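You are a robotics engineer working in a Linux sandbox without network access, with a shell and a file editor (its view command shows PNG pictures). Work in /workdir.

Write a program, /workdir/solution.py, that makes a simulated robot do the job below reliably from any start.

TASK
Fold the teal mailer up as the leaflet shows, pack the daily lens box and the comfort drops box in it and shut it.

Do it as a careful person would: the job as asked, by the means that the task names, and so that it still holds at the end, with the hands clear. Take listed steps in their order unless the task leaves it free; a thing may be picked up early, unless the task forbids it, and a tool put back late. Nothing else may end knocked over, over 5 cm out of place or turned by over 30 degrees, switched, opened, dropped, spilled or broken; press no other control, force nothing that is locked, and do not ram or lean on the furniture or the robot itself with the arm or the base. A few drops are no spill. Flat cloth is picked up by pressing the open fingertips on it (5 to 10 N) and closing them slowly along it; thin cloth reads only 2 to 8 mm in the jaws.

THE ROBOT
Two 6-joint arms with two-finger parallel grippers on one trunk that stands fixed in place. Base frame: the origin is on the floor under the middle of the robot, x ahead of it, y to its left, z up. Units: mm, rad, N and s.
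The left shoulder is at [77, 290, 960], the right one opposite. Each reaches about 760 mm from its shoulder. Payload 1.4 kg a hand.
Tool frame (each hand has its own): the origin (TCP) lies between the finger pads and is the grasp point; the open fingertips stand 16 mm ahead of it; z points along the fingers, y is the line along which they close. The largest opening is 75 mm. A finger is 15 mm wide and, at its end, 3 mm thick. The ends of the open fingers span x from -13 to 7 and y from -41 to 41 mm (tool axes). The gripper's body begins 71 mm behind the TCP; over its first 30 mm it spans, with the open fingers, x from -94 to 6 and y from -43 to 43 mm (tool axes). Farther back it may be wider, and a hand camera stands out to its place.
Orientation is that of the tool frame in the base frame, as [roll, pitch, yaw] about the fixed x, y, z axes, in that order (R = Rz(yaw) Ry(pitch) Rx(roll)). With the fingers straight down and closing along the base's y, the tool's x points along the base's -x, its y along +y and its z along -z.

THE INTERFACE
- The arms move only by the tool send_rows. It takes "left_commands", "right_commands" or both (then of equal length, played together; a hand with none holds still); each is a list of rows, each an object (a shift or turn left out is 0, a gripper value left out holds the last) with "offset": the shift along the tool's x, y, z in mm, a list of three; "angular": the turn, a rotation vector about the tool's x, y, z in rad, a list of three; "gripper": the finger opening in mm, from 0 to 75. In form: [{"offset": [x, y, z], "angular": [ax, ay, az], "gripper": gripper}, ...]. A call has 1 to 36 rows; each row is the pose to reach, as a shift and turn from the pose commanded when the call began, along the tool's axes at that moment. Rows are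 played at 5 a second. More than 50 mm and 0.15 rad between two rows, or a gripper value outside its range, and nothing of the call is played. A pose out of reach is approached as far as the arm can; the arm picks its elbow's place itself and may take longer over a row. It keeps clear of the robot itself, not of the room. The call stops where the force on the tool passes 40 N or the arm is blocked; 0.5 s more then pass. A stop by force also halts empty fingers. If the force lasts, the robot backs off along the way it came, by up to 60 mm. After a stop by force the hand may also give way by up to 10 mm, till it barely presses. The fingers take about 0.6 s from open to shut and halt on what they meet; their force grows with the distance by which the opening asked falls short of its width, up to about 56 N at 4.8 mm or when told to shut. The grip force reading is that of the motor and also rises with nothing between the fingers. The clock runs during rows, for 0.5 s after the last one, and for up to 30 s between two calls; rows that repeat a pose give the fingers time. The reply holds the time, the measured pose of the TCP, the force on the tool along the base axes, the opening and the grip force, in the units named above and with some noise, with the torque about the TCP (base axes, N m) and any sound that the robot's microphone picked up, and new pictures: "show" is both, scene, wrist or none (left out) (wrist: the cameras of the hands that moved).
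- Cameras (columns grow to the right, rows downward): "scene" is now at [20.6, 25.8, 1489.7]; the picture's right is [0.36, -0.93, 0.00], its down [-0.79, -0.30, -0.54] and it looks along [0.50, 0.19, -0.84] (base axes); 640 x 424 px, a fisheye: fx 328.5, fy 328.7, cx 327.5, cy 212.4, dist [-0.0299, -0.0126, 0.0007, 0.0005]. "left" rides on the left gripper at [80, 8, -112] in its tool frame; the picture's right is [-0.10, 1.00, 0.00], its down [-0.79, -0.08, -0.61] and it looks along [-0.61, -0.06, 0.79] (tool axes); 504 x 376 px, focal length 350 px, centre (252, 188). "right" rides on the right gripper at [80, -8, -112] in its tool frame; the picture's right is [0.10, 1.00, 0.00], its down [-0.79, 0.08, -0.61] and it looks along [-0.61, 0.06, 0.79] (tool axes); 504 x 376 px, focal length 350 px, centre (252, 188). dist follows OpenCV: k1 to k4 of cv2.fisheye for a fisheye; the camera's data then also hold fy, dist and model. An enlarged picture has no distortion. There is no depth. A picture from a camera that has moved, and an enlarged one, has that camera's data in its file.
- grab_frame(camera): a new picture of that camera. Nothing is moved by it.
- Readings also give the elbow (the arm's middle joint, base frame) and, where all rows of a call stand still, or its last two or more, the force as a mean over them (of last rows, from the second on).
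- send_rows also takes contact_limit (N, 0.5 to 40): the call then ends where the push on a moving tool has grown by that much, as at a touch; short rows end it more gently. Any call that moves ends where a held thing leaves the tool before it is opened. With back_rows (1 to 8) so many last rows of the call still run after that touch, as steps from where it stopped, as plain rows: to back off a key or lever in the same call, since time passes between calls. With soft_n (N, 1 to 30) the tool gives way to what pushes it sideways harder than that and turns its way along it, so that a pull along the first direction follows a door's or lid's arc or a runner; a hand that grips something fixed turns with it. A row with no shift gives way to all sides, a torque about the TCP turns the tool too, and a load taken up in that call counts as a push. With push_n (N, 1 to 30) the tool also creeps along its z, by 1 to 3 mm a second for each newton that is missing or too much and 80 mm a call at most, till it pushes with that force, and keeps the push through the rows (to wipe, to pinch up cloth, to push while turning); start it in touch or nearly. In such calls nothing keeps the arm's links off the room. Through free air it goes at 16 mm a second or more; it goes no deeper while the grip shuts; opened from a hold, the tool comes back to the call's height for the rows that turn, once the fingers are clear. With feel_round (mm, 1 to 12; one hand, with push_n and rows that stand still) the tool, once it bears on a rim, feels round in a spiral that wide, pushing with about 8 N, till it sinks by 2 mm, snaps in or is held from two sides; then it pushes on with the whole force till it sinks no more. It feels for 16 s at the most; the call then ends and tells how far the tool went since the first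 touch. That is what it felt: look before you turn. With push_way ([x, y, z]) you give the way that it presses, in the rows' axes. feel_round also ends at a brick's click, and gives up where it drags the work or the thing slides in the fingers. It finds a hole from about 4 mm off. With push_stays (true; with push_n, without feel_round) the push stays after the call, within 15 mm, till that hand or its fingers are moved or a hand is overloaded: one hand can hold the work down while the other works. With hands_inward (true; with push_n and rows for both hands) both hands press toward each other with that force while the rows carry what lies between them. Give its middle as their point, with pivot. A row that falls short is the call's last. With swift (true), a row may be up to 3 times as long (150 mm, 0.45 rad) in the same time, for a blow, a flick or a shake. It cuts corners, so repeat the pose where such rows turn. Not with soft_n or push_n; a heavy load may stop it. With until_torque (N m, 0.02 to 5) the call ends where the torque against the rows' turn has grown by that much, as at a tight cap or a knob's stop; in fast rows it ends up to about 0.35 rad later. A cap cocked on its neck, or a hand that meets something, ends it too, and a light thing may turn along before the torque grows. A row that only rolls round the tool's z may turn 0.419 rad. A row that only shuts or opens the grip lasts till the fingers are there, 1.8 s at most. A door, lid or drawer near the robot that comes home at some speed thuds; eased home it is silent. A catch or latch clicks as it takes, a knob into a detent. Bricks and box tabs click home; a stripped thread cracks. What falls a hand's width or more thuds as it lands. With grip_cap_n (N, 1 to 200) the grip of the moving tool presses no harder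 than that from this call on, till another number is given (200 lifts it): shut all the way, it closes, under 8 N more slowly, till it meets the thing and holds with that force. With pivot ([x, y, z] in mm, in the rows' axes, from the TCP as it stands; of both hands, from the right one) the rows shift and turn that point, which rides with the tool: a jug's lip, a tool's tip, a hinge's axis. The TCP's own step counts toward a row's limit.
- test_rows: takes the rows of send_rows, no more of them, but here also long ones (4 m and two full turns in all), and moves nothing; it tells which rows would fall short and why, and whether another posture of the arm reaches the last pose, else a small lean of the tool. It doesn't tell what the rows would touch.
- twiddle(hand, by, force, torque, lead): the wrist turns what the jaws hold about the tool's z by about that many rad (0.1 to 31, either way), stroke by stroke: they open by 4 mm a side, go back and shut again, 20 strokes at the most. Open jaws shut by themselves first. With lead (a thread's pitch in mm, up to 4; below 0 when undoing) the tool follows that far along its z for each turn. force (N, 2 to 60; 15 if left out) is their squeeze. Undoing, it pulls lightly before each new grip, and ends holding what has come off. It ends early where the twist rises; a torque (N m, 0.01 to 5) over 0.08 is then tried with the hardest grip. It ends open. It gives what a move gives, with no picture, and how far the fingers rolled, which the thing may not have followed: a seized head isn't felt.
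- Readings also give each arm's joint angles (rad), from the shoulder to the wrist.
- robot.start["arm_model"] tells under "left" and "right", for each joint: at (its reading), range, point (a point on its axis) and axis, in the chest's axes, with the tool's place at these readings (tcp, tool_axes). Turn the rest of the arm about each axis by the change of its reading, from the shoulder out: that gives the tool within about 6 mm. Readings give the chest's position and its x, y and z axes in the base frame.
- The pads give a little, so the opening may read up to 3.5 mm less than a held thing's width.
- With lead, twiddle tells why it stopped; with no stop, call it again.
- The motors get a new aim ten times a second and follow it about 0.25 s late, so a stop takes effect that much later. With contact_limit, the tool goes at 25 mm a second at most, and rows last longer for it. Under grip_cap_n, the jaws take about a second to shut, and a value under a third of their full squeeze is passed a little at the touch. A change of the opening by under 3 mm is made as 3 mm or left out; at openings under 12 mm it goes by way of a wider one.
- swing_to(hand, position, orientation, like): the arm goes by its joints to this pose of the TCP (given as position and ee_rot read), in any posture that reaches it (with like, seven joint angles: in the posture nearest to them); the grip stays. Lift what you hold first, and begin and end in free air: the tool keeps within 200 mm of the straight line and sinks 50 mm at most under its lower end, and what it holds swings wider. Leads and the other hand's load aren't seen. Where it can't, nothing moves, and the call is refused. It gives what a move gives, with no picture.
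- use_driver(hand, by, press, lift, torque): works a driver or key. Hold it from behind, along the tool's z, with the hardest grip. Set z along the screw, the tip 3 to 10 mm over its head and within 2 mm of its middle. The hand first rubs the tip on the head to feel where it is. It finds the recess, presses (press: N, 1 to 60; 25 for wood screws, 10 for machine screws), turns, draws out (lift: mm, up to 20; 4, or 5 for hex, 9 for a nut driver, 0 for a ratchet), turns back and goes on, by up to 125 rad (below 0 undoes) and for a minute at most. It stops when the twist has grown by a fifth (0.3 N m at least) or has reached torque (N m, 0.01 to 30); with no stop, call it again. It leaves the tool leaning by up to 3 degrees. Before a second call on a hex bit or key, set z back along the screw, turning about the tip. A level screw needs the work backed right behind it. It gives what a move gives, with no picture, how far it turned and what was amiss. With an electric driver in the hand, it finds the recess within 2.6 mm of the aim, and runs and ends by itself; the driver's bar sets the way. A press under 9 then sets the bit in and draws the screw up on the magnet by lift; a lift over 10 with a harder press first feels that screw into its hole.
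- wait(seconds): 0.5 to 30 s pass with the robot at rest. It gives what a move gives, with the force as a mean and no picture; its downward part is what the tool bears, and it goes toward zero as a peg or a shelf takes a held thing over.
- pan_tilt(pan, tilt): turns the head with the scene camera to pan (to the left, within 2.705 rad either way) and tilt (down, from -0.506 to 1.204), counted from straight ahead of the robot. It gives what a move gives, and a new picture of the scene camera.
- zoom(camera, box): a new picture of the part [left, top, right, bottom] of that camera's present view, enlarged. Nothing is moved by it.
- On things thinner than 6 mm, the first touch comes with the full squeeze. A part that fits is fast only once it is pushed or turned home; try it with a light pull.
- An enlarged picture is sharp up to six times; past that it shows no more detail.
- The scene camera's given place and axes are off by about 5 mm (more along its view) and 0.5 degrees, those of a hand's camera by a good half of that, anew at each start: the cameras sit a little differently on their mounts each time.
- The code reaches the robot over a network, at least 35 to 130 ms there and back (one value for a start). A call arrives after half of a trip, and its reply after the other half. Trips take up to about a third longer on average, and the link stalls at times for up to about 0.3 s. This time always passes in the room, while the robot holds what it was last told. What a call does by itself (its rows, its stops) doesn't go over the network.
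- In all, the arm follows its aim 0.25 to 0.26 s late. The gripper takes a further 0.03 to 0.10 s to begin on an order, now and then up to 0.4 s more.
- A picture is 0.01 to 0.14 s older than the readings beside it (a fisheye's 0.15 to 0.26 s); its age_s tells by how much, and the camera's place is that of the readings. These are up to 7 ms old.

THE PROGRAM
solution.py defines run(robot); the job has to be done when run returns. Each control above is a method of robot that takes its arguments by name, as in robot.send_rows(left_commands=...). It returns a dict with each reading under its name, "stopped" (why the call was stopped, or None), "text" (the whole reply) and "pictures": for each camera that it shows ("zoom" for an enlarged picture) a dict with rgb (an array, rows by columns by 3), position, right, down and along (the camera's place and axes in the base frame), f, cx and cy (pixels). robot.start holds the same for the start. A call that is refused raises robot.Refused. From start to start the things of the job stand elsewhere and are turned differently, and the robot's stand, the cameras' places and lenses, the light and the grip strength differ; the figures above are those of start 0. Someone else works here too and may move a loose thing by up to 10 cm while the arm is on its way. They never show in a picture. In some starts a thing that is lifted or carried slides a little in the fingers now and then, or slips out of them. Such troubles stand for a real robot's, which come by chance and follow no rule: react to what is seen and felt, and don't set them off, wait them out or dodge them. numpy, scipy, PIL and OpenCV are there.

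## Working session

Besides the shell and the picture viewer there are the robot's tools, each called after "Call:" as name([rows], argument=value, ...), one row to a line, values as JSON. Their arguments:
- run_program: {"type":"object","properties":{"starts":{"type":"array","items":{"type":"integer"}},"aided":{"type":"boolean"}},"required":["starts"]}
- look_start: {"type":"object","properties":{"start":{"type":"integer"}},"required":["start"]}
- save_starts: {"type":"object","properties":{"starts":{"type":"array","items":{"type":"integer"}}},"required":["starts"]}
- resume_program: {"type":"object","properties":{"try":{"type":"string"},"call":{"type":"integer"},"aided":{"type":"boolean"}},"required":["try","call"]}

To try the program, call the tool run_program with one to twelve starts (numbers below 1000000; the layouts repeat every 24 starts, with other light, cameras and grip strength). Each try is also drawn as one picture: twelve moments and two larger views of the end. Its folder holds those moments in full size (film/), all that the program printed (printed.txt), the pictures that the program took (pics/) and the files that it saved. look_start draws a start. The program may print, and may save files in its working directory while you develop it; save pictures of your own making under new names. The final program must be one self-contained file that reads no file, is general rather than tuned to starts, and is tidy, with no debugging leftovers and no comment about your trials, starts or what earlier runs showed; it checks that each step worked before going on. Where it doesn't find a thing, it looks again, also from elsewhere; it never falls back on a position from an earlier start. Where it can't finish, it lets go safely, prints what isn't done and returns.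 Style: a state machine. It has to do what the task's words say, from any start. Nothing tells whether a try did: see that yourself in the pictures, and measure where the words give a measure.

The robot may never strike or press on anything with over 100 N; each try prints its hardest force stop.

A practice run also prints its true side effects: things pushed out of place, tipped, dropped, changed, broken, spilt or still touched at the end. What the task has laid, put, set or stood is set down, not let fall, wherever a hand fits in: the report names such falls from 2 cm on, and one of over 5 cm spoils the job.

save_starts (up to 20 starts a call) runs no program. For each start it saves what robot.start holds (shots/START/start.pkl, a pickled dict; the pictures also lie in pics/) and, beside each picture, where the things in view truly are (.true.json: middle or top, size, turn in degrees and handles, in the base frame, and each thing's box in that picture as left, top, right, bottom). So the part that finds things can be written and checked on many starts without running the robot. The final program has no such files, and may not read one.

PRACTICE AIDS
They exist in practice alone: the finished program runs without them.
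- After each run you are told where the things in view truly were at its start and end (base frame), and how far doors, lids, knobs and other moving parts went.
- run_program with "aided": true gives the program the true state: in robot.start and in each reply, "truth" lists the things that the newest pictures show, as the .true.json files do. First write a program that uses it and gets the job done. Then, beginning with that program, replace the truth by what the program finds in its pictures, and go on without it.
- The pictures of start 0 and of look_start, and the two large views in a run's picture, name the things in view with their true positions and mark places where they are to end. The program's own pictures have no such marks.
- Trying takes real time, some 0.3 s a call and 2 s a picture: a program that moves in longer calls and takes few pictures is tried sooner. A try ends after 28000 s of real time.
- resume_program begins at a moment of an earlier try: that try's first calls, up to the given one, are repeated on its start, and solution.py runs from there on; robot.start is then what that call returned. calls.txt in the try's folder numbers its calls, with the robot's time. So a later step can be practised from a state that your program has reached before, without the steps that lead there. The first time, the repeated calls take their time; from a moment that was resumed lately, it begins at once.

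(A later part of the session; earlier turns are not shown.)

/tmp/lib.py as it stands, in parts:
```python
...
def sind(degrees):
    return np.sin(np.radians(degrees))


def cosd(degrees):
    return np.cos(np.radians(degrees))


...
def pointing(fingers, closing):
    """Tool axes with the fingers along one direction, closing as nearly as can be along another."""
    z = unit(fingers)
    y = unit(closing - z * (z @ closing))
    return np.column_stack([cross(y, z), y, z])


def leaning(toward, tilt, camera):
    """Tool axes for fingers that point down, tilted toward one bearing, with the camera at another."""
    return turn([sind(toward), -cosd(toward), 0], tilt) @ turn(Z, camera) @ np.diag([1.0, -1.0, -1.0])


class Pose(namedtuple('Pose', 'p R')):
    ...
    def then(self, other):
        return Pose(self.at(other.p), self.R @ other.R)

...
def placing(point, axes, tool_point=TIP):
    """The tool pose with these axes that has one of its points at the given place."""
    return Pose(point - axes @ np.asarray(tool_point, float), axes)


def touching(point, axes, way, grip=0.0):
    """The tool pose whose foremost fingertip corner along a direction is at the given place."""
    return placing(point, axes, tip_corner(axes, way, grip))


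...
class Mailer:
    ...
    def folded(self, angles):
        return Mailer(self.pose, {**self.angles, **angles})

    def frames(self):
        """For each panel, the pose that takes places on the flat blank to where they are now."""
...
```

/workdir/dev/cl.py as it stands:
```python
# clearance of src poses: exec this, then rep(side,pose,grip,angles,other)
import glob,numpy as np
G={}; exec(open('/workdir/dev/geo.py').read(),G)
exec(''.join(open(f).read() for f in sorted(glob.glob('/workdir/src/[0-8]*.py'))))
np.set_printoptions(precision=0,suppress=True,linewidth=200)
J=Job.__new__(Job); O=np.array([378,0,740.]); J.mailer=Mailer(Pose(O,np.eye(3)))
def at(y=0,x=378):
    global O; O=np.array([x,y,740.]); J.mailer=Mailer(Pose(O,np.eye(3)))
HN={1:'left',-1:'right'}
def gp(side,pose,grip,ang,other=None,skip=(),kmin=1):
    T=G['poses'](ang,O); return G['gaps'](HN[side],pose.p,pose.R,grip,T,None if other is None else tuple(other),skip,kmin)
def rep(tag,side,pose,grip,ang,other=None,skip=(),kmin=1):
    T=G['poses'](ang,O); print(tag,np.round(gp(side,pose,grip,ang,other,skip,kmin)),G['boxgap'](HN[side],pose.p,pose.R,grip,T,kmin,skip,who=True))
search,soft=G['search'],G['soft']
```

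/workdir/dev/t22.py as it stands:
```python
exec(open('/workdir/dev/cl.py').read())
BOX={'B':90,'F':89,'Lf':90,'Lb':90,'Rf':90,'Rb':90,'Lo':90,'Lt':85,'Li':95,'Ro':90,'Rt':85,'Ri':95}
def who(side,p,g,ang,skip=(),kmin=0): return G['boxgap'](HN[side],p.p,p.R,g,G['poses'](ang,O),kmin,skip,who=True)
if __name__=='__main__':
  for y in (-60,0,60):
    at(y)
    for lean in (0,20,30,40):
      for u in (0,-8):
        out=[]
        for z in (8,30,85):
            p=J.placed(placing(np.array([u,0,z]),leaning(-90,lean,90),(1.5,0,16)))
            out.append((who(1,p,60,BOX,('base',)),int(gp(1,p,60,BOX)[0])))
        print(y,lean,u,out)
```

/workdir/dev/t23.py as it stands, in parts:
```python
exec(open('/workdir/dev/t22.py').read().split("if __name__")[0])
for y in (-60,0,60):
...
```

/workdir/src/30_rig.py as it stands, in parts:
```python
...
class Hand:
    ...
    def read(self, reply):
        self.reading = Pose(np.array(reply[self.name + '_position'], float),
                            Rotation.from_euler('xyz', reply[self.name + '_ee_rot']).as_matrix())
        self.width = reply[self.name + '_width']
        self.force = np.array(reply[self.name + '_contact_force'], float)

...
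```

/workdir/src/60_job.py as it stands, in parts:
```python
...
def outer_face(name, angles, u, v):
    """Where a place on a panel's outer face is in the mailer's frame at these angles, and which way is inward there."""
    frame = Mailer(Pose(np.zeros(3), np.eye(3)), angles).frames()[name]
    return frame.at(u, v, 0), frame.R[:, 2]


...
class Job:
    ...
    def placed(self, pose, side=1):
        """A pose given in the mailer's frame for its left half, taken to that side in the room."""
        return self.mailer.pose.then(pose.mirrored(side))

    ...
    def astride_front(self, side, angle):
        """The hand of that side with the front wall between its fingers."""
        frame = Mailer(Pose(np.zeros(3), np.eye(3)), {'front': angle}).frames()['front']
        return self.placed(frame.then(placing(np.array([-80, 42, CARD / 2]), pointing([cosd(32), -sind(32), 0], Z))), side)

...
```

```bash
cd /workdir; cat > dev/t24.py <<'E'
exec(open('/workdir/dev/t22.py').read().split("if __name__")[0])
import sys
LID=float(sys.argv[1])
def pose(a,x):
    spot,inward=outer_face(('wing',1),{'back':90,'lid':LID,('wing',1):max(a,0)},176,114)
    spot=spot+min(a,0)*np.array([-0.7,0,0])
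    return J.placed(touching(spot,leaning(*x),inward))
prev=None
for a in (150,115,80,40,0,-30):
    x0=np.array([-30,55,170.]) if prev is None else prev
    def f(x,show=False):
        v=[]
        for y in (-55,55):
            at(y); H=J.astride_front(-1,87); P=pose(a,x)
            for dl in (8,-8):
                ang=dict(BOX,lid=LID+dl,Lw=a+10 if a>-20 else 0); g=gp(1,P,0,ang,H); v+=g
                if show and dl==8: rep((a,y,np.round(x)),1,P,0,ang,H)
        return soft(np.minimum(v,30),3)-(0 if prev is None else 0.06*np.linalg.norm(x-prev))
    x,b=search(f,x0,[14,7,14],200); prev=x; f(x,True)
E
python3 dev/t24.py -18 > /tmp/a.txt & python3 dev/t24.py 0; wait; cat /tmp/a.txt
```

```text
(150, -55, array([ -5.,  69., 205.])) [57. 81. 78. 28. 29.] ('T', 28)
(150, 55, array([ -5.,  69., 205.])) [28. 71. 78. 28. 29.] ('T', 28)
(115, -55, array([-19.,  58., 204.])) [ 51.  76. 128.  28.  72.] ('Lw', 28)
(115, 55, array([-19.,  58., 204.])) [ 30.  76. 128.  28.  72.] ('Lw', 28)
(80, -55, array([-37.,  59., 207.])) [ 41.  79. 134.  29. 109.] ('Lw', 29)
(80, 55, array([-37.,  59., 207.])) [ 30.  79. 134.  29. 109.] ('Lw', 29)
(40, -55, array([-59.,  74., 212.])) [ 34. 107. 102.  30. 136.] ('Lw', 30)
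(40, 55, array([-59.,  74., 212.])) [ 36. 107. 102.  30. 136.] ('Lw', 30)
(0, -55, array([-66.,  76., 212.])) [ 43. 142.  91.  21. 153.] ('Lw', 21)
(0, 55, array([-66.,  76., 212.])) [ 26. 142.  91.  21. 153.] ('Lw', 21)
(-30, -55, array([-91.,  68., 217.])) [ 30. 228.  70.  37. 166.] ('Lw', 37)
(-30, 55, array([-91.,  68., 217.])) [ 30. 229.  70.  37. 166.] ('Lw', 37)
(150, -55, array([-18.,  63., 154.])) [ 64. 119.  89.  35.  42.] ('Lw', 35)
(150, 55, array([-18.,  63., 154.])) [ 39. 111.  89.  35.  36.] ('Lw', 35)
(115, -55, array([-20.,  64., 154.])) [ 55. 109.  94.  28.  64.] ('Lw', 28)
(115, 55, array([-20.,  64., 154.])) [ 31. 106.  94.  28.  56.] ('Lw', 28)
(80, -55, array([-43.,  69., 155.])) [ 42. 114.  86.  30. 113.] ('Lw', 30)
(80, 55, array([-43.,  69., 155.])) [ 30. 115.  86.  30. 113.] ('Lw', 30)
(40, -55, array([-67.,  74., 156.])) [ 52. 162.  80.  28. 142.] ('Lw', 28)
(40, 55, array([-67.,  74., 156.])) [ 31. 164.  80.  28. 142.] ('Lw', 28)
(0, -55, array([-66.,  80., 155.])) [ 41. 159.  58.  19. 163.] ('Lw', 19)
(0, 55, array([-66.,  80., 155.])) [ 26. 170.  58.  19. 163.] ('Lw', 19)
(-30, -55, array([-91.,  68., 162.])) [ 31. 235. 113.  31. 178.] ('Lw', 31)
(-30, 55, array([-91.,  68., 162.])) [ 29. 236. 113.  31. 178.] ('Lw', 31)
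```

```bash
cd /workdir; cat > dev/t25.py <<'E'
exec(open('/workdir/dev/t22.py').read().split("if __name__")[0])
def pose(l,t,a,s=34,v=56):
    fr=J.mailer.folded({'back':90,'lid':l,'tuck':t}).frames()['tuck']
    return fr.then(placing(np.array([219.5+s,v,1.5]),pointing([-sind(a),-cosd(a),0],Z),(0,0,0)))
for a in (25,35,45,55,65):
  for y in (-55,0,55):
    at(y); H=J.astride_front(-1,87); out=[]
    for l,t in ((-18,0),(0,0),(-12,50),(-10,100),(-25,100),(30,60),(55,45),(65,45),(75,35)):
        P=pose(l,t,a); ang=dict(BOX,lid=l,T=t,Lw=88,Rw=88)
        g=np.round(gp(1,P,3,ang,H if l<5 else None,('T',),0)).astype(int)
        k=int(np.argmin(g)); out.append('%s%d'%('rbtmo'[k] if k!=3 else who(1,P,3,ang,('T',))[0],g[k]))
    print(a,y,out)
at(0); H=J.astride_front(-1,87)
for l,t in ((-10,100),(0,100),(-25,100),(10,60),(20,60),(30,60)): print(l,t,who(-1,H,3,dict(BOX,lid=l,T=t,Lw=88,Rw=88),('F','base','Rf','Ri','Rt','Ro')))
E
python3 dev/t25.py
```

```text
25 -55 ['r-18', 'r-16', 'r5', 'r1', 'Lw1', 'r-20', 'r-50', 'r-64', 'r-68']
25 0 ['r5', 'r4', 'lid11', 'r-4', 'Lw1', 'r-27', 'r-61', 'r-77', 'r-200']
25 55 ['lid11', 'lid11', 'lid11', 'r-6', 'Lw1', 'r-30', 'r-69', 'r-200', 'r-200']
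35 -55 ['r-5', 'r-7', 'r8', 'r-6', 'Lw1', 'r-27', 'r-60', 'r-76', 'r-79']
35 0 ['r12', 'r10', 'lid16', 'r-11', 'Lw1', 'r-36', 'r-73', 'r-200', 'r-200']
35 55 ['lid16', 'lid16', 'lid16', 'r-13', 'Lw1', 'r-41', 'r-200', 'r-200', 'r-200']
45 -55 ['r1', 'r-2', 'r8', 'r-10', 'Lw1', 'r-33', 'r-68', 'r-200', 'r-200']
45 0 ['r15', 'r11', 'r17', 'r-17', 'Lw1', 'r-44', 'r-200', 'r-200', 'r-200']
45 55 ['r15', 'lid18', 'lid18', 'r-21', 'Lw1', 'r-52', 'r-200', 'r-200', 'r-200']
55 -55 ['r4', 'r-1', 'r7', 'r-14', 'Lw1', 'r-36', 'r-73', 'r-200', 'r-200']
55 0 ['r11', 'r11', 'r15', 'r-22', 'Lw1', 'r-50', 'r-200', 'r-200', 'r-200']
55 55 ['r6', 'lid17', 'lid17', 'r-28', 'Lw1', 'r-63', 'r-200', 'r-200', 'r-200']
65 -55 ['r-9', 'r-2', 'r4', 'r-15', 'Lw1', 'r-35', 'r-75', 'r-200', 'r-200']
65 0 ['r-4', 'r9', 'r12', 'r-25', 'Lw1', 'r-52', 'r-200', 'r-200', 'r-200']
65 55 ['r-5', 'lid16', 'lid16', 'r-33', 'Lw1', 'r-71', 'r-200', 'r-200', 'r-200']
-10 100 ('Rw', 26)
0 100 ('Rw', 16)
-25 100 ('Rw', 40)
10 60 ('Rw', 5)
20 60 ('T', 0)
30 60 ('T', -1)
```

```bash
cd /workdir; cat > dev/t26.py <<'E'
exec(open('/workdir/dev/t22.py').read().split("if __name__")[0])
import sys
def fr(name,**a): return J.mailer.folded({'back':90,**a}).frames()[name]
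def scan(tag,cases,pose,angs,other,x0,skip=(),kmin=1,side=1,pen=lambda c,x:0,grip=0):
    prev=None
    for c in cases:
        def f(x,show=False):
            v=[]
            for y in (-55,55):
                at(y); P=pose(c,x); v+=gp(side,P,grip,angs(c),other(c),skip,kmin)
                if show: rep((tag,c,y,np.round(x)),side,P,grip,angs(c),other(c),skip,kmin)
            return soft(np.minimum(v,30),3)-(0 if prev is None else 0.08*np.linalg.norm(x-prev))-pen(c,x)
        x,b=search(f,x0 if prev is None else prev,[14,7,14],150); prev=x; f(x,True)
def back(x=(-88,72,-178),v=5,z=36): return J.placed(touching(np.array([55.5,v,z]),leaning(*x),-X),-1)
if sys.argv[1]=='a':
    def pose(l,x):
        F=fr('lid',lid=l); return touching(F.at(200,35,3),J.mailer.pose.R@leaning(*x),-F.R[:,2])
    scan('open',(-45,-20,0,12),pose,lambda l:dict(BOX,lid=min(l,0)),lambda l:J.astride_front(-1,87),[-30,55,160.])
    for x in ((-88,72,-178),(-88,65,-178),(-92,70,180)):
      for y in (-55,55):
        at(y)
        for l,t in ((0,55),(20,55),(60,108)): rep(('back',x,y,l),-1,back(x),0,dict(BOX,lid=l,T=t,Lw=88,Rw=88),None,('B','Ro','Rb','Rt'))
else:
    def pose(c,x):
        F=fr('tuck',lid=c[0],tuck=c[1]); return touching(F.at(219.5+34,-25,0),J.mailer.pose.R@leaning(*x),F.R[:,2])
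    def pen(c,x):
        F=fr('tuck',lid=c[0],tuck=c[1]); return 0.15*np.degrees(np.arccos(leaning(*x)[:,2]@F.R[:,2]))
    scan('tuck',((74,96),(62,108),(50,108),(40,92),(20,85),(15,45)),pose,lambda c:dict(BOX,lid=c[0],T=c[1],Lw=88,Rw=88),lambda c:back(),[-30,55,100.],pen=pen)
E
python3 dev/t26.py a > /tmp/a.txt & python3 dev/t26.py b; wait; cat /tmp/a.txt
```

```text
('tuck', (74, 96), -55, array([ -3.,  53., 153.])) [57. 30. 74. 27. 81.] ('lid', 27)
('tuck', (74, 96), 55, array([ -3.,  53., 153.])) [58. 30. 74. 27. 81.] ('lid', 27)
('tuck', (62, 108), -55, array([ -3.,  59., 154.])) [50. 31. 89. 31. 83.] ('lid', 31)
('tuck', (62, 108), 55, array([ -3.,  59., 154.])) [55. 31. 89. 31. 83.] ('lid', 31)
('tuck', (50, 108), -55, array([ -3.,  67., 154.])) [ 40.  33. 111.  43.  84.] ('T', 43)
('tuck', (50, 108), 55, array([ -3.,  67., 154.])) [ 46.  33. 111.  43.  84.] ('T', 43)
('tuck', (40, 92), -55, array([  0.,  42., 153.])) [ 71.  31. 144.  43.  46.] ('T', 43)
('tuck', (40, 92), 55, array([  0.,  42., 153.])) [ 75.  31. 144.  43.  85.] ('T', 43)
('tuck', (20, 85), -55, array([ -5.,  20., 155.])) [ 30. 132. 193.  43.  49.] ('T', 43)
('tuck', (20, 85), 55, array([ -5.,  20., 155.])) [ 53. 132. 193.  43.  94.] ('T', 43)
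('tuck', (15, 45), -55, array([-21.,  20., 161.])) [ 30. 159. 222.  30.  88.] ('T', 30)
('tuck', (15, 45), 55, array([-21.,  20., 161.])) [ 50. 159. 222.  30. 106.] ('T', 30)
('open', -45, -55, array([-30.,  55., 160.])) [ 92. 184. 117.  36.  74.] ('lid', 36)
('open', -45, 55, array([-30.,  55., 160.])) [ 70. 184. 117.  36.  73.] ('lid', 36)
('open', -20, -55, array([-25.,  61., 158.])) [ 75. 147. 112.  30.  49.] ('T', 30)
('open', -20, 55, array([-25.,  61., 158.])) [ 52. 147. 112.  30.  49.] ('T', 30)
('open', 0, -55, array([-19.,  75., 154.])) [52. 85. 79. 28. 34.] ('T', 28)
('open', 0, 55, array([-19.,  75., 154.])) [30. 77. 79. 28. 30.] ('T', 28)
('open', 12, -55, array([-20.,  70., 154.])) [57. 97. 91. 41. 39.] ('T', 41)
('open', 12, 55, array([-20.,  70., 154.])) [30. 90. 91. 41. 30.] ('T', 41)
('back', (-88, 72, -178), -55, 0) [ 26. 191.  24.  -1.  99.] ('lid', -1)
('back', (-88, 72, -178), -55, 20) [ 26. 191.  24.  -1.  99.] ('lid', -1)
('back', (-88, 72, -178), -55, 60) [ 26. 191.  24.  -0.  99.] ('lid', 0)
('back', (-88, 72, -178), 55, 0) [ 39. 185.  24.  -1.  99.] ('lid', -1)
('back', (-88, 72, -178), 55, 20) [ 39. 185.  24.  -1.  99.] ('lid', -1)
('back', (-88, 72, -178), 55, 60) [ 39. 185.  24.  -0.  99.] ('lid', 0)
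('back', (-88, 65, -178), -55, 0) [ 36. 188.  36.  -1.  99.] ('lid', -1)
('back', (-88, 65, -178), -55, 20) [ 36. 188.  36.  -1.  99.] ('lid', -1)
('back', (-88, 65, -178), -55, 60) [ 36. 188.  36.  -1.  99.] ('lid', -1)
('back', (-88, 65, -178), 55, 0) [ 46. 188.  36.  -1.  99.] ('lid', -1)
('back', (-88, 65, -178), 55, 20) [ 46. 188.  36.  -1.  99.] ('lid', -1)
('back', (-88, 65, -178), 55, 60) [ 46. 188.  36.  -1.  99.] ('lid', -1)
('back', (-92, 70, 180), -55, 0) [ 27. 198.  24.   2.  99.] ('lid', 2)
('back', (-92, 70, 180), -55, 20) [ 27. 198.  24.   2.  99.] ('lid', 2)
('back', (-92, 70, 180), -55, 60) [ 27. 198.  24.   2.  99.] ('lid', 2)
('back', (-92, 70, 180), 55, 0) [ 37. 191.  24.   2.  99.] ('lid', 2)
('back', (-92, 70, 180), 55, 20) [ 37. 191.  24.   2.  99.] ('lid', 2)
('back', (-92, 70, 180), 55, 60) [ 37. 191.  24.   2.  99.] ('lid', 2)
```

```bash
cd /workdir; for r in 026 027 039; do echo == $r; ls -d runs/${r}*; done; f=runs/027_start0/solution.py; grep -n "EAR_LEANS =" -A2 $f; sed -n '/def behind_lid/,/def outside_front/p' $f; sed -n '/def crease_front_wall/,/def pinch_front/p' $f; cat runs/026_start0/printed.txt | cut -c1-200 | head -40
```

```text
== 026
runs/026_start0
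== 027
runs/027_start0
== 039
runs/039_start0
542:EAR_LEANS = {'back': ([-89, -88, -55, -42, -34], [57, 58, 62, 62, 60], [153, 161, 182, 184, 178]),
543-             'front': ([-55, -69, -82, -90, -100], [42, 45, 49, 48, 46], [68, 66, 72, 85, 87])}
544-
    def behind_lid(self, angle):
        along, inward = back_way(angle)
        spot = [54, 55, CARD / 2] + np.interp(angle, [45, 100], [115, 145]) * along - inward * CARD / 2
        return self.placed(touching(spot, leaning(-88, 62, -178), inward))

    def crease_back_wall(self):
        """Folds the back wall far over, so that it springs back to about upright."""
        rig, left, right = self.rig, self.left, self.right
        self.hold_down(right, self.placed(placing(np.array([0, 185, CARD]), leaning(-100, 29, -100)), -1), 75, 16)
        start = self.mailer.angles['back'] - 18
        self.travel(left, self.behind_lid(start).shifted(self.way(0, 100, 0)), 0)
        rig.move(left, self.behind_lid(start), pace=25)
        self.note('behind')
        rig.go({left: [Way(self.behind_lid(angle)) for angle in steps(start, 146, 5)]})
        self.note('over')
        rig.wait(12)
        rig.go({left: [Way(self.behind_lid(angle)) for angle in steps(146, 68, 5)]})
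        self.note('sprung')
        rig.move(left, left.aim.pose.shifted(self.way(10, 100, 30)))
        self.lift(right)
        self.mailer = self.mailer.folded({'back': 80})
        self.park()

    # ------------------------------------------------------------ front wall

    def outside_front(self, angle, push=0.0):
    def crease_front_wall(self):
        """Hooks the overhanging front wall and folds it far over, so that it springs back to about upright."""
        rig, left, right = self.rig, self.left, self.right
        self.hold_down(left, self.placed(touching(np.array([17, 36, CARD]), leaning(-110, 39, 75), -Z)), 0, 25)
        hooked = self.outside_front(0).pose
        beside = hooked.shifted(self.way(-14, 0, 2))
        self.hover(right, beside, 75, 35)
        rig.go({right: [Way(beside), Way(hooked)]}, pace=8)
        self.note('hooked')
        rig.go({left: [left.aim._replace(push=self.way(-3, 0, -25))],
                right: [self.outside_front(angle, min(angle / 6, 4)) for angle in steps(0, 50, 5)]})
        rig.strive(right, [self.outside_front(angle, 5) for angle in steps(55, 140, 5)], 13)
        self.note('over')
        rig.wait(12)
        rig.ease(right, [self.outside_front(angle) for angle in steps(140, 70, 5)])
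        self.note('sprung')
        self.lift(right, by=self.way(-10, -10, 45))
        self.lift(left, by=self.way(0, 25, 25))
        self.mailer = self.mailer.folded({'front': 80})
        self.park()

    # ------------------------------------------------------------ ears

    def behind_ear(self, wall, side, angle, push=0.0):
        """The hand of that side with its fingertips against the outer face of an ear, low down."""
        axes = leaning(*(np.interp(angle, [0, 40, 80, 115, 150], row) for row in EAR_LEANS[wall]))
        spot, inward = outer_face((wall + ' ear', 1), {(wall + ' ear', 1): angle, wall: 82}, 71 if wall == 'back' else -71, 119)
        return self.on_side(Way(touching(spot, axes, inward), 0, inward * push), side)

    def crease_ears(self, side):
        """Folds both ears of a side far in, so that they spring back to about square."""
        rig, worker, holder = self.rig, self.rig.hands[side], self.rig.hands[-side]
        self.hold_down(holder, self.placed(touching(np.array([0, 8, CARD]), leaning(-85, 40, 92), -Z), -side), 0, 22)
        for wall in ('back', 'front'):
            start = self.behind_ear(wall, side, -25).pose
            self.travel(worker, start.shifted(self.way(0, 25 * side, 12)), 0)
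            rig.move(worker, start, pace=15)
            rig.go({worker: [self.behind_ear(wall, side, angle, np.clip(angle / 10, 0, 1.5)) for angle in steps(-25, 20, 8)]})
            rig.strive(worker, [self.behind_ear(wall, side, angle, 2) for angle in steps(28, 152, 8)], 7, stride=3)
            self.note('over')
            rig.wait(6)
            rig.ease(worker, [self.behind_ear(wall, side, angle) for angle in steps(150, 60, 8)])
            self.lift(worker, by=self.way(-8, 25 * side, 25))
            self.mailer = self.mailer.folded({(wall + ' ear', side): 85})
            self.note('sprung')
        self.lift(holder, by=self.way(0, -20 * side, 30))
        self.park()

    # ------------------------------------------------------------ side walls

    def astride_front(self, side, angle):
        """The hand of that side with the front wall between its fingers."""
        frame = Mailer(Pose(np.zeros(3), np.eye(3)), {'front': angle}).frames()['front']
        return self.placed(frame.then(placing(np.array([-80, 45, CARD / 2]), pointing([cosd(35), -sind(35), 0], Z))), side)

    def rolling_side(self, side, fold, push=0.0):
        """The hand of that side on a side wall whose three creases are folded by so many degrees in all."""
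        inward_lean, forward_lean, u = (np.interp(fold, [20, 50, 90, 120, 180], row) for row in (
            [58, 52, 22, 0, 0], [0, 0, 15, 28, 28], [-30, -30, -20, -5, 2]))
        axes = pointing([np.tan(np.radians(forward_lean)), -np.tan(np.radians(inward_lean)), -1], Y)
        over = max(fold - 90, 0)
        angles = {('outer', 1): min(fold, 90), ('top', 1): min(over / 2, 90), ('inner', 1): over - min(over / 2, 90)}
        ramp = 103 - inward_lean
        if fold < ramp:
            rim, inward = outer_face(('inner', 1), angles, u, 218)
            spot = rim - 22 * (Y * cosd(ramp) + Z * sind(ramp))
        else:
            spot, inward = outer_face(('inner', 1), angles, u, np.interp(fold, [50, 120], [196, 203]))
        grip = np.interp(fold, [115, 165], [0, 64]) if fold < 180 else np.interp(fold, [195, 225], [97, 90.5]) - spot[1]
        tip = (np.interp(fold, [90, 150], [1.5, 7]), -grip / 2 - np.interp(fold, [150, 210], [2.5, 0]), 16)
        return self.on_side(Way(placing(spot, axes, tip), grip, inward * push), side)

    def roll_side_wall(self, side):
        """Raises a side wall, rolls its inner half over the ears and squeezes its tabs into their slots."""
        rig, worker, holder = self.rig, self.rig.hands[side], self.rig.hands[-side]
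        under = self.rolling_side(side, 20).pose
        outside = under.shifted(self.way(0, 40 * side, 8))
        self.hover(worker, outside, 0)
        astride = self.astride_front(-side, self.mailer.angles['front'])
        self.travel(holder, astride.shifted(Z * 55), 28)
        rig.move(holder, astride, pace=15)
        rig.settle(holder)
        rig.set_grip(holder, 0)
        rig.move(holder, self.astride_front(-side, 78).shifted(Z * 60), pace=12)
        rig.go({worker: [Way(outside), Way(under)]}, pace=12)
        self.note('under')
        upright = self.astride_front(-side, 88)
        rig.go({holder: [Way(upright.shifted(Z * 5)), Way(upright), Way(upright, push=-Z * 10), Way(upright, push=-Z * 20)]}, pace=12)
        self.note('down')
        rig.strive(worker, [self.rolling_side(side, fold, 2) for fold in steps(20, 90, 5)], 6, stride=4)
        self.note('90')
        rig.go({holder: [holder.aim._replace(push=self.way(0, 2 * side, -20))]})
        rig.strive(worker, [self.rolling_side(side, fold, 4) for fold in steps(96, 180, 7)], 9)
        self.note('180')
        rig.go({holder: [holder.aim._replace(push=-Z * 20)]})
        rig.strive(worker, [self.rolling_side(side, fold)._replace(push=-Z * 4) for fold in steps(187, 215, 7)], 9)
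        self.note('215')
        rig.ease(worker, [self.rolling_side(side, fold) for fold in steps(222, 250, 7)])
        self.note('250')
        rig.ease(worker, [self.rolling_side(side, fold) for fold in steps(257, 270, 7)])
        rig.set_grip(worker, 0)
        self.note('squeezed')
        rig.set_grip(worker, 30)
        self.note('open')
        self.lift(worker, by=self.way(-30, 0, 70))
        rig.move(holder, upright)
        rig.set_grip(holder, 28)
        self.lift(holder, by=Z * 55)
        self.mailer = self.mailer.folded({(name, side): 90 for name in ('outer', 'top', 'inner')})
        self.park()


# ======== dev harness
import pickle, traceback, json
np.set_printoptions(precision=1, suppress=True, linewidth=200)
CAL0={-1:([-8.1,-13.0,6.0,-23.8,-14.4,30.2],[-3.5,2.2,2.3,-6.9,-3.1,0.4]),1:([14.7,-6.8,2.9,-30.1,40.4,42.7],[0.7,0.1,-0.7,-3.7,-3.6,-1.8])}
def tname(n):
    n=n[12:]
    for w,s in (('left ',1),('right ',-1)):
        if n.startswith(w): return ({'outer wall':'outer','inner wall':'inner','wall top':'top','lid wing':'wing'}.get(n[len(w):],n[len(w):]),s)
    return {'front wall':'front','back wall':'back','tuck flap':'tuck'}.get(n,n)
def short(k): return k if isinstance(k,str) else 'LR'[k[1]<0]+''.join(w[0] for w in k[0].split())
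def things(t): return (t.get('things',[]) if isinstance(t,dict) else t) or []
def pix(c,P):
    d=np.asarray(P,float)-c['position']; x,y,z=d@c['right'],d@c['down'],d@c['along']
    if c.get('model')=='fisheye':
        r=np.hypot(x,y)+1e-9; t=np.arctan2(r,z); k=c['dist']; td=t*(1+k[0]*t**2+k[1]*t**4+k[2]*t**6+k[3]*t**8)
        return np.array([c['cx']+c['f']*td*x/r,c['cy']+c['fy']*td*y/r])
    return np.array([c['cx']+c['f']*x/z,c['cy']+c['f']*y/z])
def tpose(truth):
    t=[t for t in truth if t['name']=='teal mailer']
    if not t: return None,None
    t=t[0]; return Pose(np.array([*t['centre'][:2],740.]),turn(Z,(t['yaw']+180)%180-90)),t
def tline(truth):
    p,t=tpose(truth); s='' if t is None else 'M(%d,%d,%d) y%d t%d '%(*t['centre'],(t['yaw']+180)%180-90,t['tilt'])
    return s+' '.join('%s=%.0f'%(short(tname(t['name'])),t['now']) for t in truth if 'now' in t and abs(t['now'])>1.5)
class Dev(Job):
    def __init__(s,robot):
        Job.__init__(s,robot); s.shots=[]; s.robot=robot; s.scene=None; s.log=[]
    def setup(s,anchor=True):
        for side,(q,m) in CAL0.items():
            h=s.rig.hands[side]; h.offsets=np.array(q)/1000; h.mount=np.array(m); h.forget()
            if anchor: s.rig.anchor(h)
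        s.edge=Pose(np.array([290.,0,740]),np.eye(3))
        s.scene=s.rig.take(s.robot.pan_tilt(pan=-0.1,tilt=1.15))['pictures']['scene']
    def zoom(s,half=None):
        half=half or getattr(s,'half',95)
        c=np.array([420,0,790.]) if s.mailer is None else s.mailer.pose.at(20,0,50); x,y=pix(s.scene,c)
        r=s.robot.zoom(camera='scene',box=[x-half*4/3,y-half,x+half*4/3,y+half]); return r['pictures']['zoom'],things(r.get('truth'))
    def keep(s,tag,pic,truth):
        s.shots.append((tag,pic['rgb'])); s.log.append(dict(tag=tag,pic=pic,truth=truth,hands={k:(h.pose(),h.width) for k,h in s.rig.hands.items()}))
    def note(s,tag,cam=None):
        if cam is None: pic,t=s.zoom()
        else: r=s.robot.grab_frame(camera=cam); pic,t=r['pictures'][cam],things(r.get('truth'))
        s.keep(tag,pic,t); out=[]
        for h in (s.left,s.right):
            if np.linalg.norm(h.aim.pose.p-PARKED.mirrored(h.side).p)>5: out.append('%s e%s F%s w%.0f'%(h.name[0],np.round(h.pose().at(TIP)-h.aim.pose.at(TIP)).astype(int),np.round(h.force).astype(int),h.width)+('' if not h.aim.push.any() else ' P%s'%np.round(h.aim.push).astype(int)))
        print(tag+':',tline(t),'|',' '.join(out)); return t
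    def update(s,t):
        p,m=tpose(t)
        if s.mailer is None: s.mailer=Mailer(p)
        s.mailer=Mailer(p or s.mailer.pose,{**s.mailer.angles,**{tname(x['name']):x['now'] for x in t if 'now' in x and x['name'].startswith('teal')}})
    def look(s):
        t=s.note('look'); s.update(t)
        if tpose(t)[0] is None: s.update(s.note('look','left'))
    def sheet(s,cols=4,w=400):
        from PIL import Image
        sh=[x for x in s.shots if x[0]!='look' or x is s.shots[-1]][-16:]; hh=w*3//4; im=np.zeros((-(-len(sh)//cols)*hh,cols*w,3),np.uint8)
        for i,(tag,x) in enumerate(sh):
            x=(255*(cv2.resize(x,(w,hh),interpolation=cv2.INTER_AREA)/255.)**0.75).astype(np.uint8); cv2.putText(x,tag,(5,20),0,0.6,(255,255,0),2)
            im[i//cols*hh:i//cols*hh+hh,i%cols*w:i%cols*w+w]=x
        Image.fromarray(im).save('sheet.png')
_take=Rig.take
def take(s,reply):
    t=[l for l in reply.get('text','').split('\n') if 'click' in l or 'thud' in l or 'sound' in l or 'heard' in l]
    if t: print('SOUND',t)
    return _take(s,reply)
Rig.take=take
def run(robot):
    d=Dev(robot)
    try: work(d)
    except Exception as e:
        print('ERR',[(f.name,f.lineno) for f in traceback.extract_tb(e.__traceback__)][1:],repr(e)[:500])
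        if type(robot).__name__=='Mock': raise
        d.note('err')
    finally:
        if d.shots: d.sheet(); pickle.dump([dict(x,hands={k:(tuple(v[0]),v[1]) for k,v in x['hands'].items()}) for x in d.log],open('log.pkl','wb'))
MOCK=((380,0),0,{'back':80,'front':80})
def work(d):
    d.setup(); d.look(); d.mailer.angles.update(back=80,front=80); d.crease_ears(1); d.crease_ears(-1); d.look(); d.roll_side_wall(1); d.look()
look: M(382,-1,741) y0 t0  | 
hooked: M(382,-1,741) y0 t0 back=47 Lw=4 | l e[-1  2 -5] F[ 0  0 27] w0 P[  0   0 -25] r e[ 0 -2  0] F[-1 -2  3] w75
over: M(382,-1,741) y0 t0 front=137 back=47 Lfe=-4 Rfe=-4 Lw=4 | l e[-1  2 -6] F[ 3 -2 26] w0 P[ -3   0 -25] r e[-2  1 -1] F[-2  1  6] w30 P[ 3  1 -5]
sprung: M(382,-1,741) y0 t0 front=81 back=47 Lw=4 | l e[-2  2 -6] F[ 2 -1 26] w0 P[ -3   0 -25] r e[-1 -1  0] F[ 2  1 -2] w67
look: M(382,-1,742) y0 t0  | 
behind: M(382,-1,742) y0 t0 Lw=4 back=49 | l e[-2  2 -2] F[ 6  0 -3] w0 r e[0 0 2] F[ 3  0 22] w75 P[  0   0 -16]
over: M(382,-1,742) y0 t0 Lw=4 lid=14 Rbe=-2 front=81 | l e[0 0 1] F[0 1 3] w0 r e[0 0 2] F[ 3  0 24] w75 P[  0   0 -16]
sprung: M(382,-1,742) y0 t0 Lw=4 back=80 | l e[0 0 0] F[-4  0  0] w0 r e[0 0 2] F[ 1  0 24] w75 P[  0   0 -16]
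look: M(382,-1,742) y0 t0 Lw=4 | 
back ear: M(382,-1,741) y0 t0 front=81 back=80 Lw=4 | l e[-2  1  0] F[0 1 2] w0 r e[-3 -1 -3] F[-1 -2 27] w0 P[  0   0 -22]
60: M(382,-1,741) y0 t0 Lbe=20 front=81 back=80 Lw=4 | l e[-11  -3   1] F[ 2  1 -2] w0 P[-1 -2  0] r e[-3 -1 -3] F[-2 -2 28] w0 P[  0   0 -22]
over: M(382,-1,741) y0 t0 Lbe=20 front=81 back=80 Lw=4 | l e[ 0  1 -1] F[ 0  0 -3] w0 P[ 2 -2 -2] r e[-3 -1 -3] F[-1 -1 28] w0 P[  0   0 -22]
sprung: M(382,-1,741) y0 t0 front=81 Lbe=15 back=75 Lw=4 | l e[2 2 0] F[ 2 -1 -2] w0 r e[-3 -1 -3] F[-1 -1 27] w0 P[  0   0 -22]
front ear: M(382,-1,741) y0 t0 front=81 back=75 Lbe=15 | l e[-2 -1  0] F[-1  1  2] w0 r e[-3 -1 -3] F[-1 -1 28] w0 P[  0   0 -22]
60: M(382,-1,741) y0 t0 Lfe=65 front=89 back=75 Lbe=15 Lw=4 | l e[ 4 -5  3] F[-3  1  2] w0 P[ 1 -2  0] r e[-3 -1 -3] F[-1 -1 28] w0 P[  0   0 -22]
over: M(382,-1,741) y0 t0 Lfe=143 front=69 back=75 Lbe=15 Lw=4 | l e[-1 -1  0] F[0 0 1] w0 P[0 0 0] r e[-3 -1 -3] F[-1 -1 28] w0 P[  0   0 -22]
sprung: M(382,-1,741) y0 t0 Lfe=82 front=69 back=75 Lbe=15 Lw=4 | l e[ 3 -2  0] F[ 2 -1 -2] w0 r e[-3 -1 -3] F[-1 -2 28] w0 P[  0   0 -22]
look: M(382,-1,741) y0 t0 Lw=4 Lfe=82 Lbe=15 | 
```

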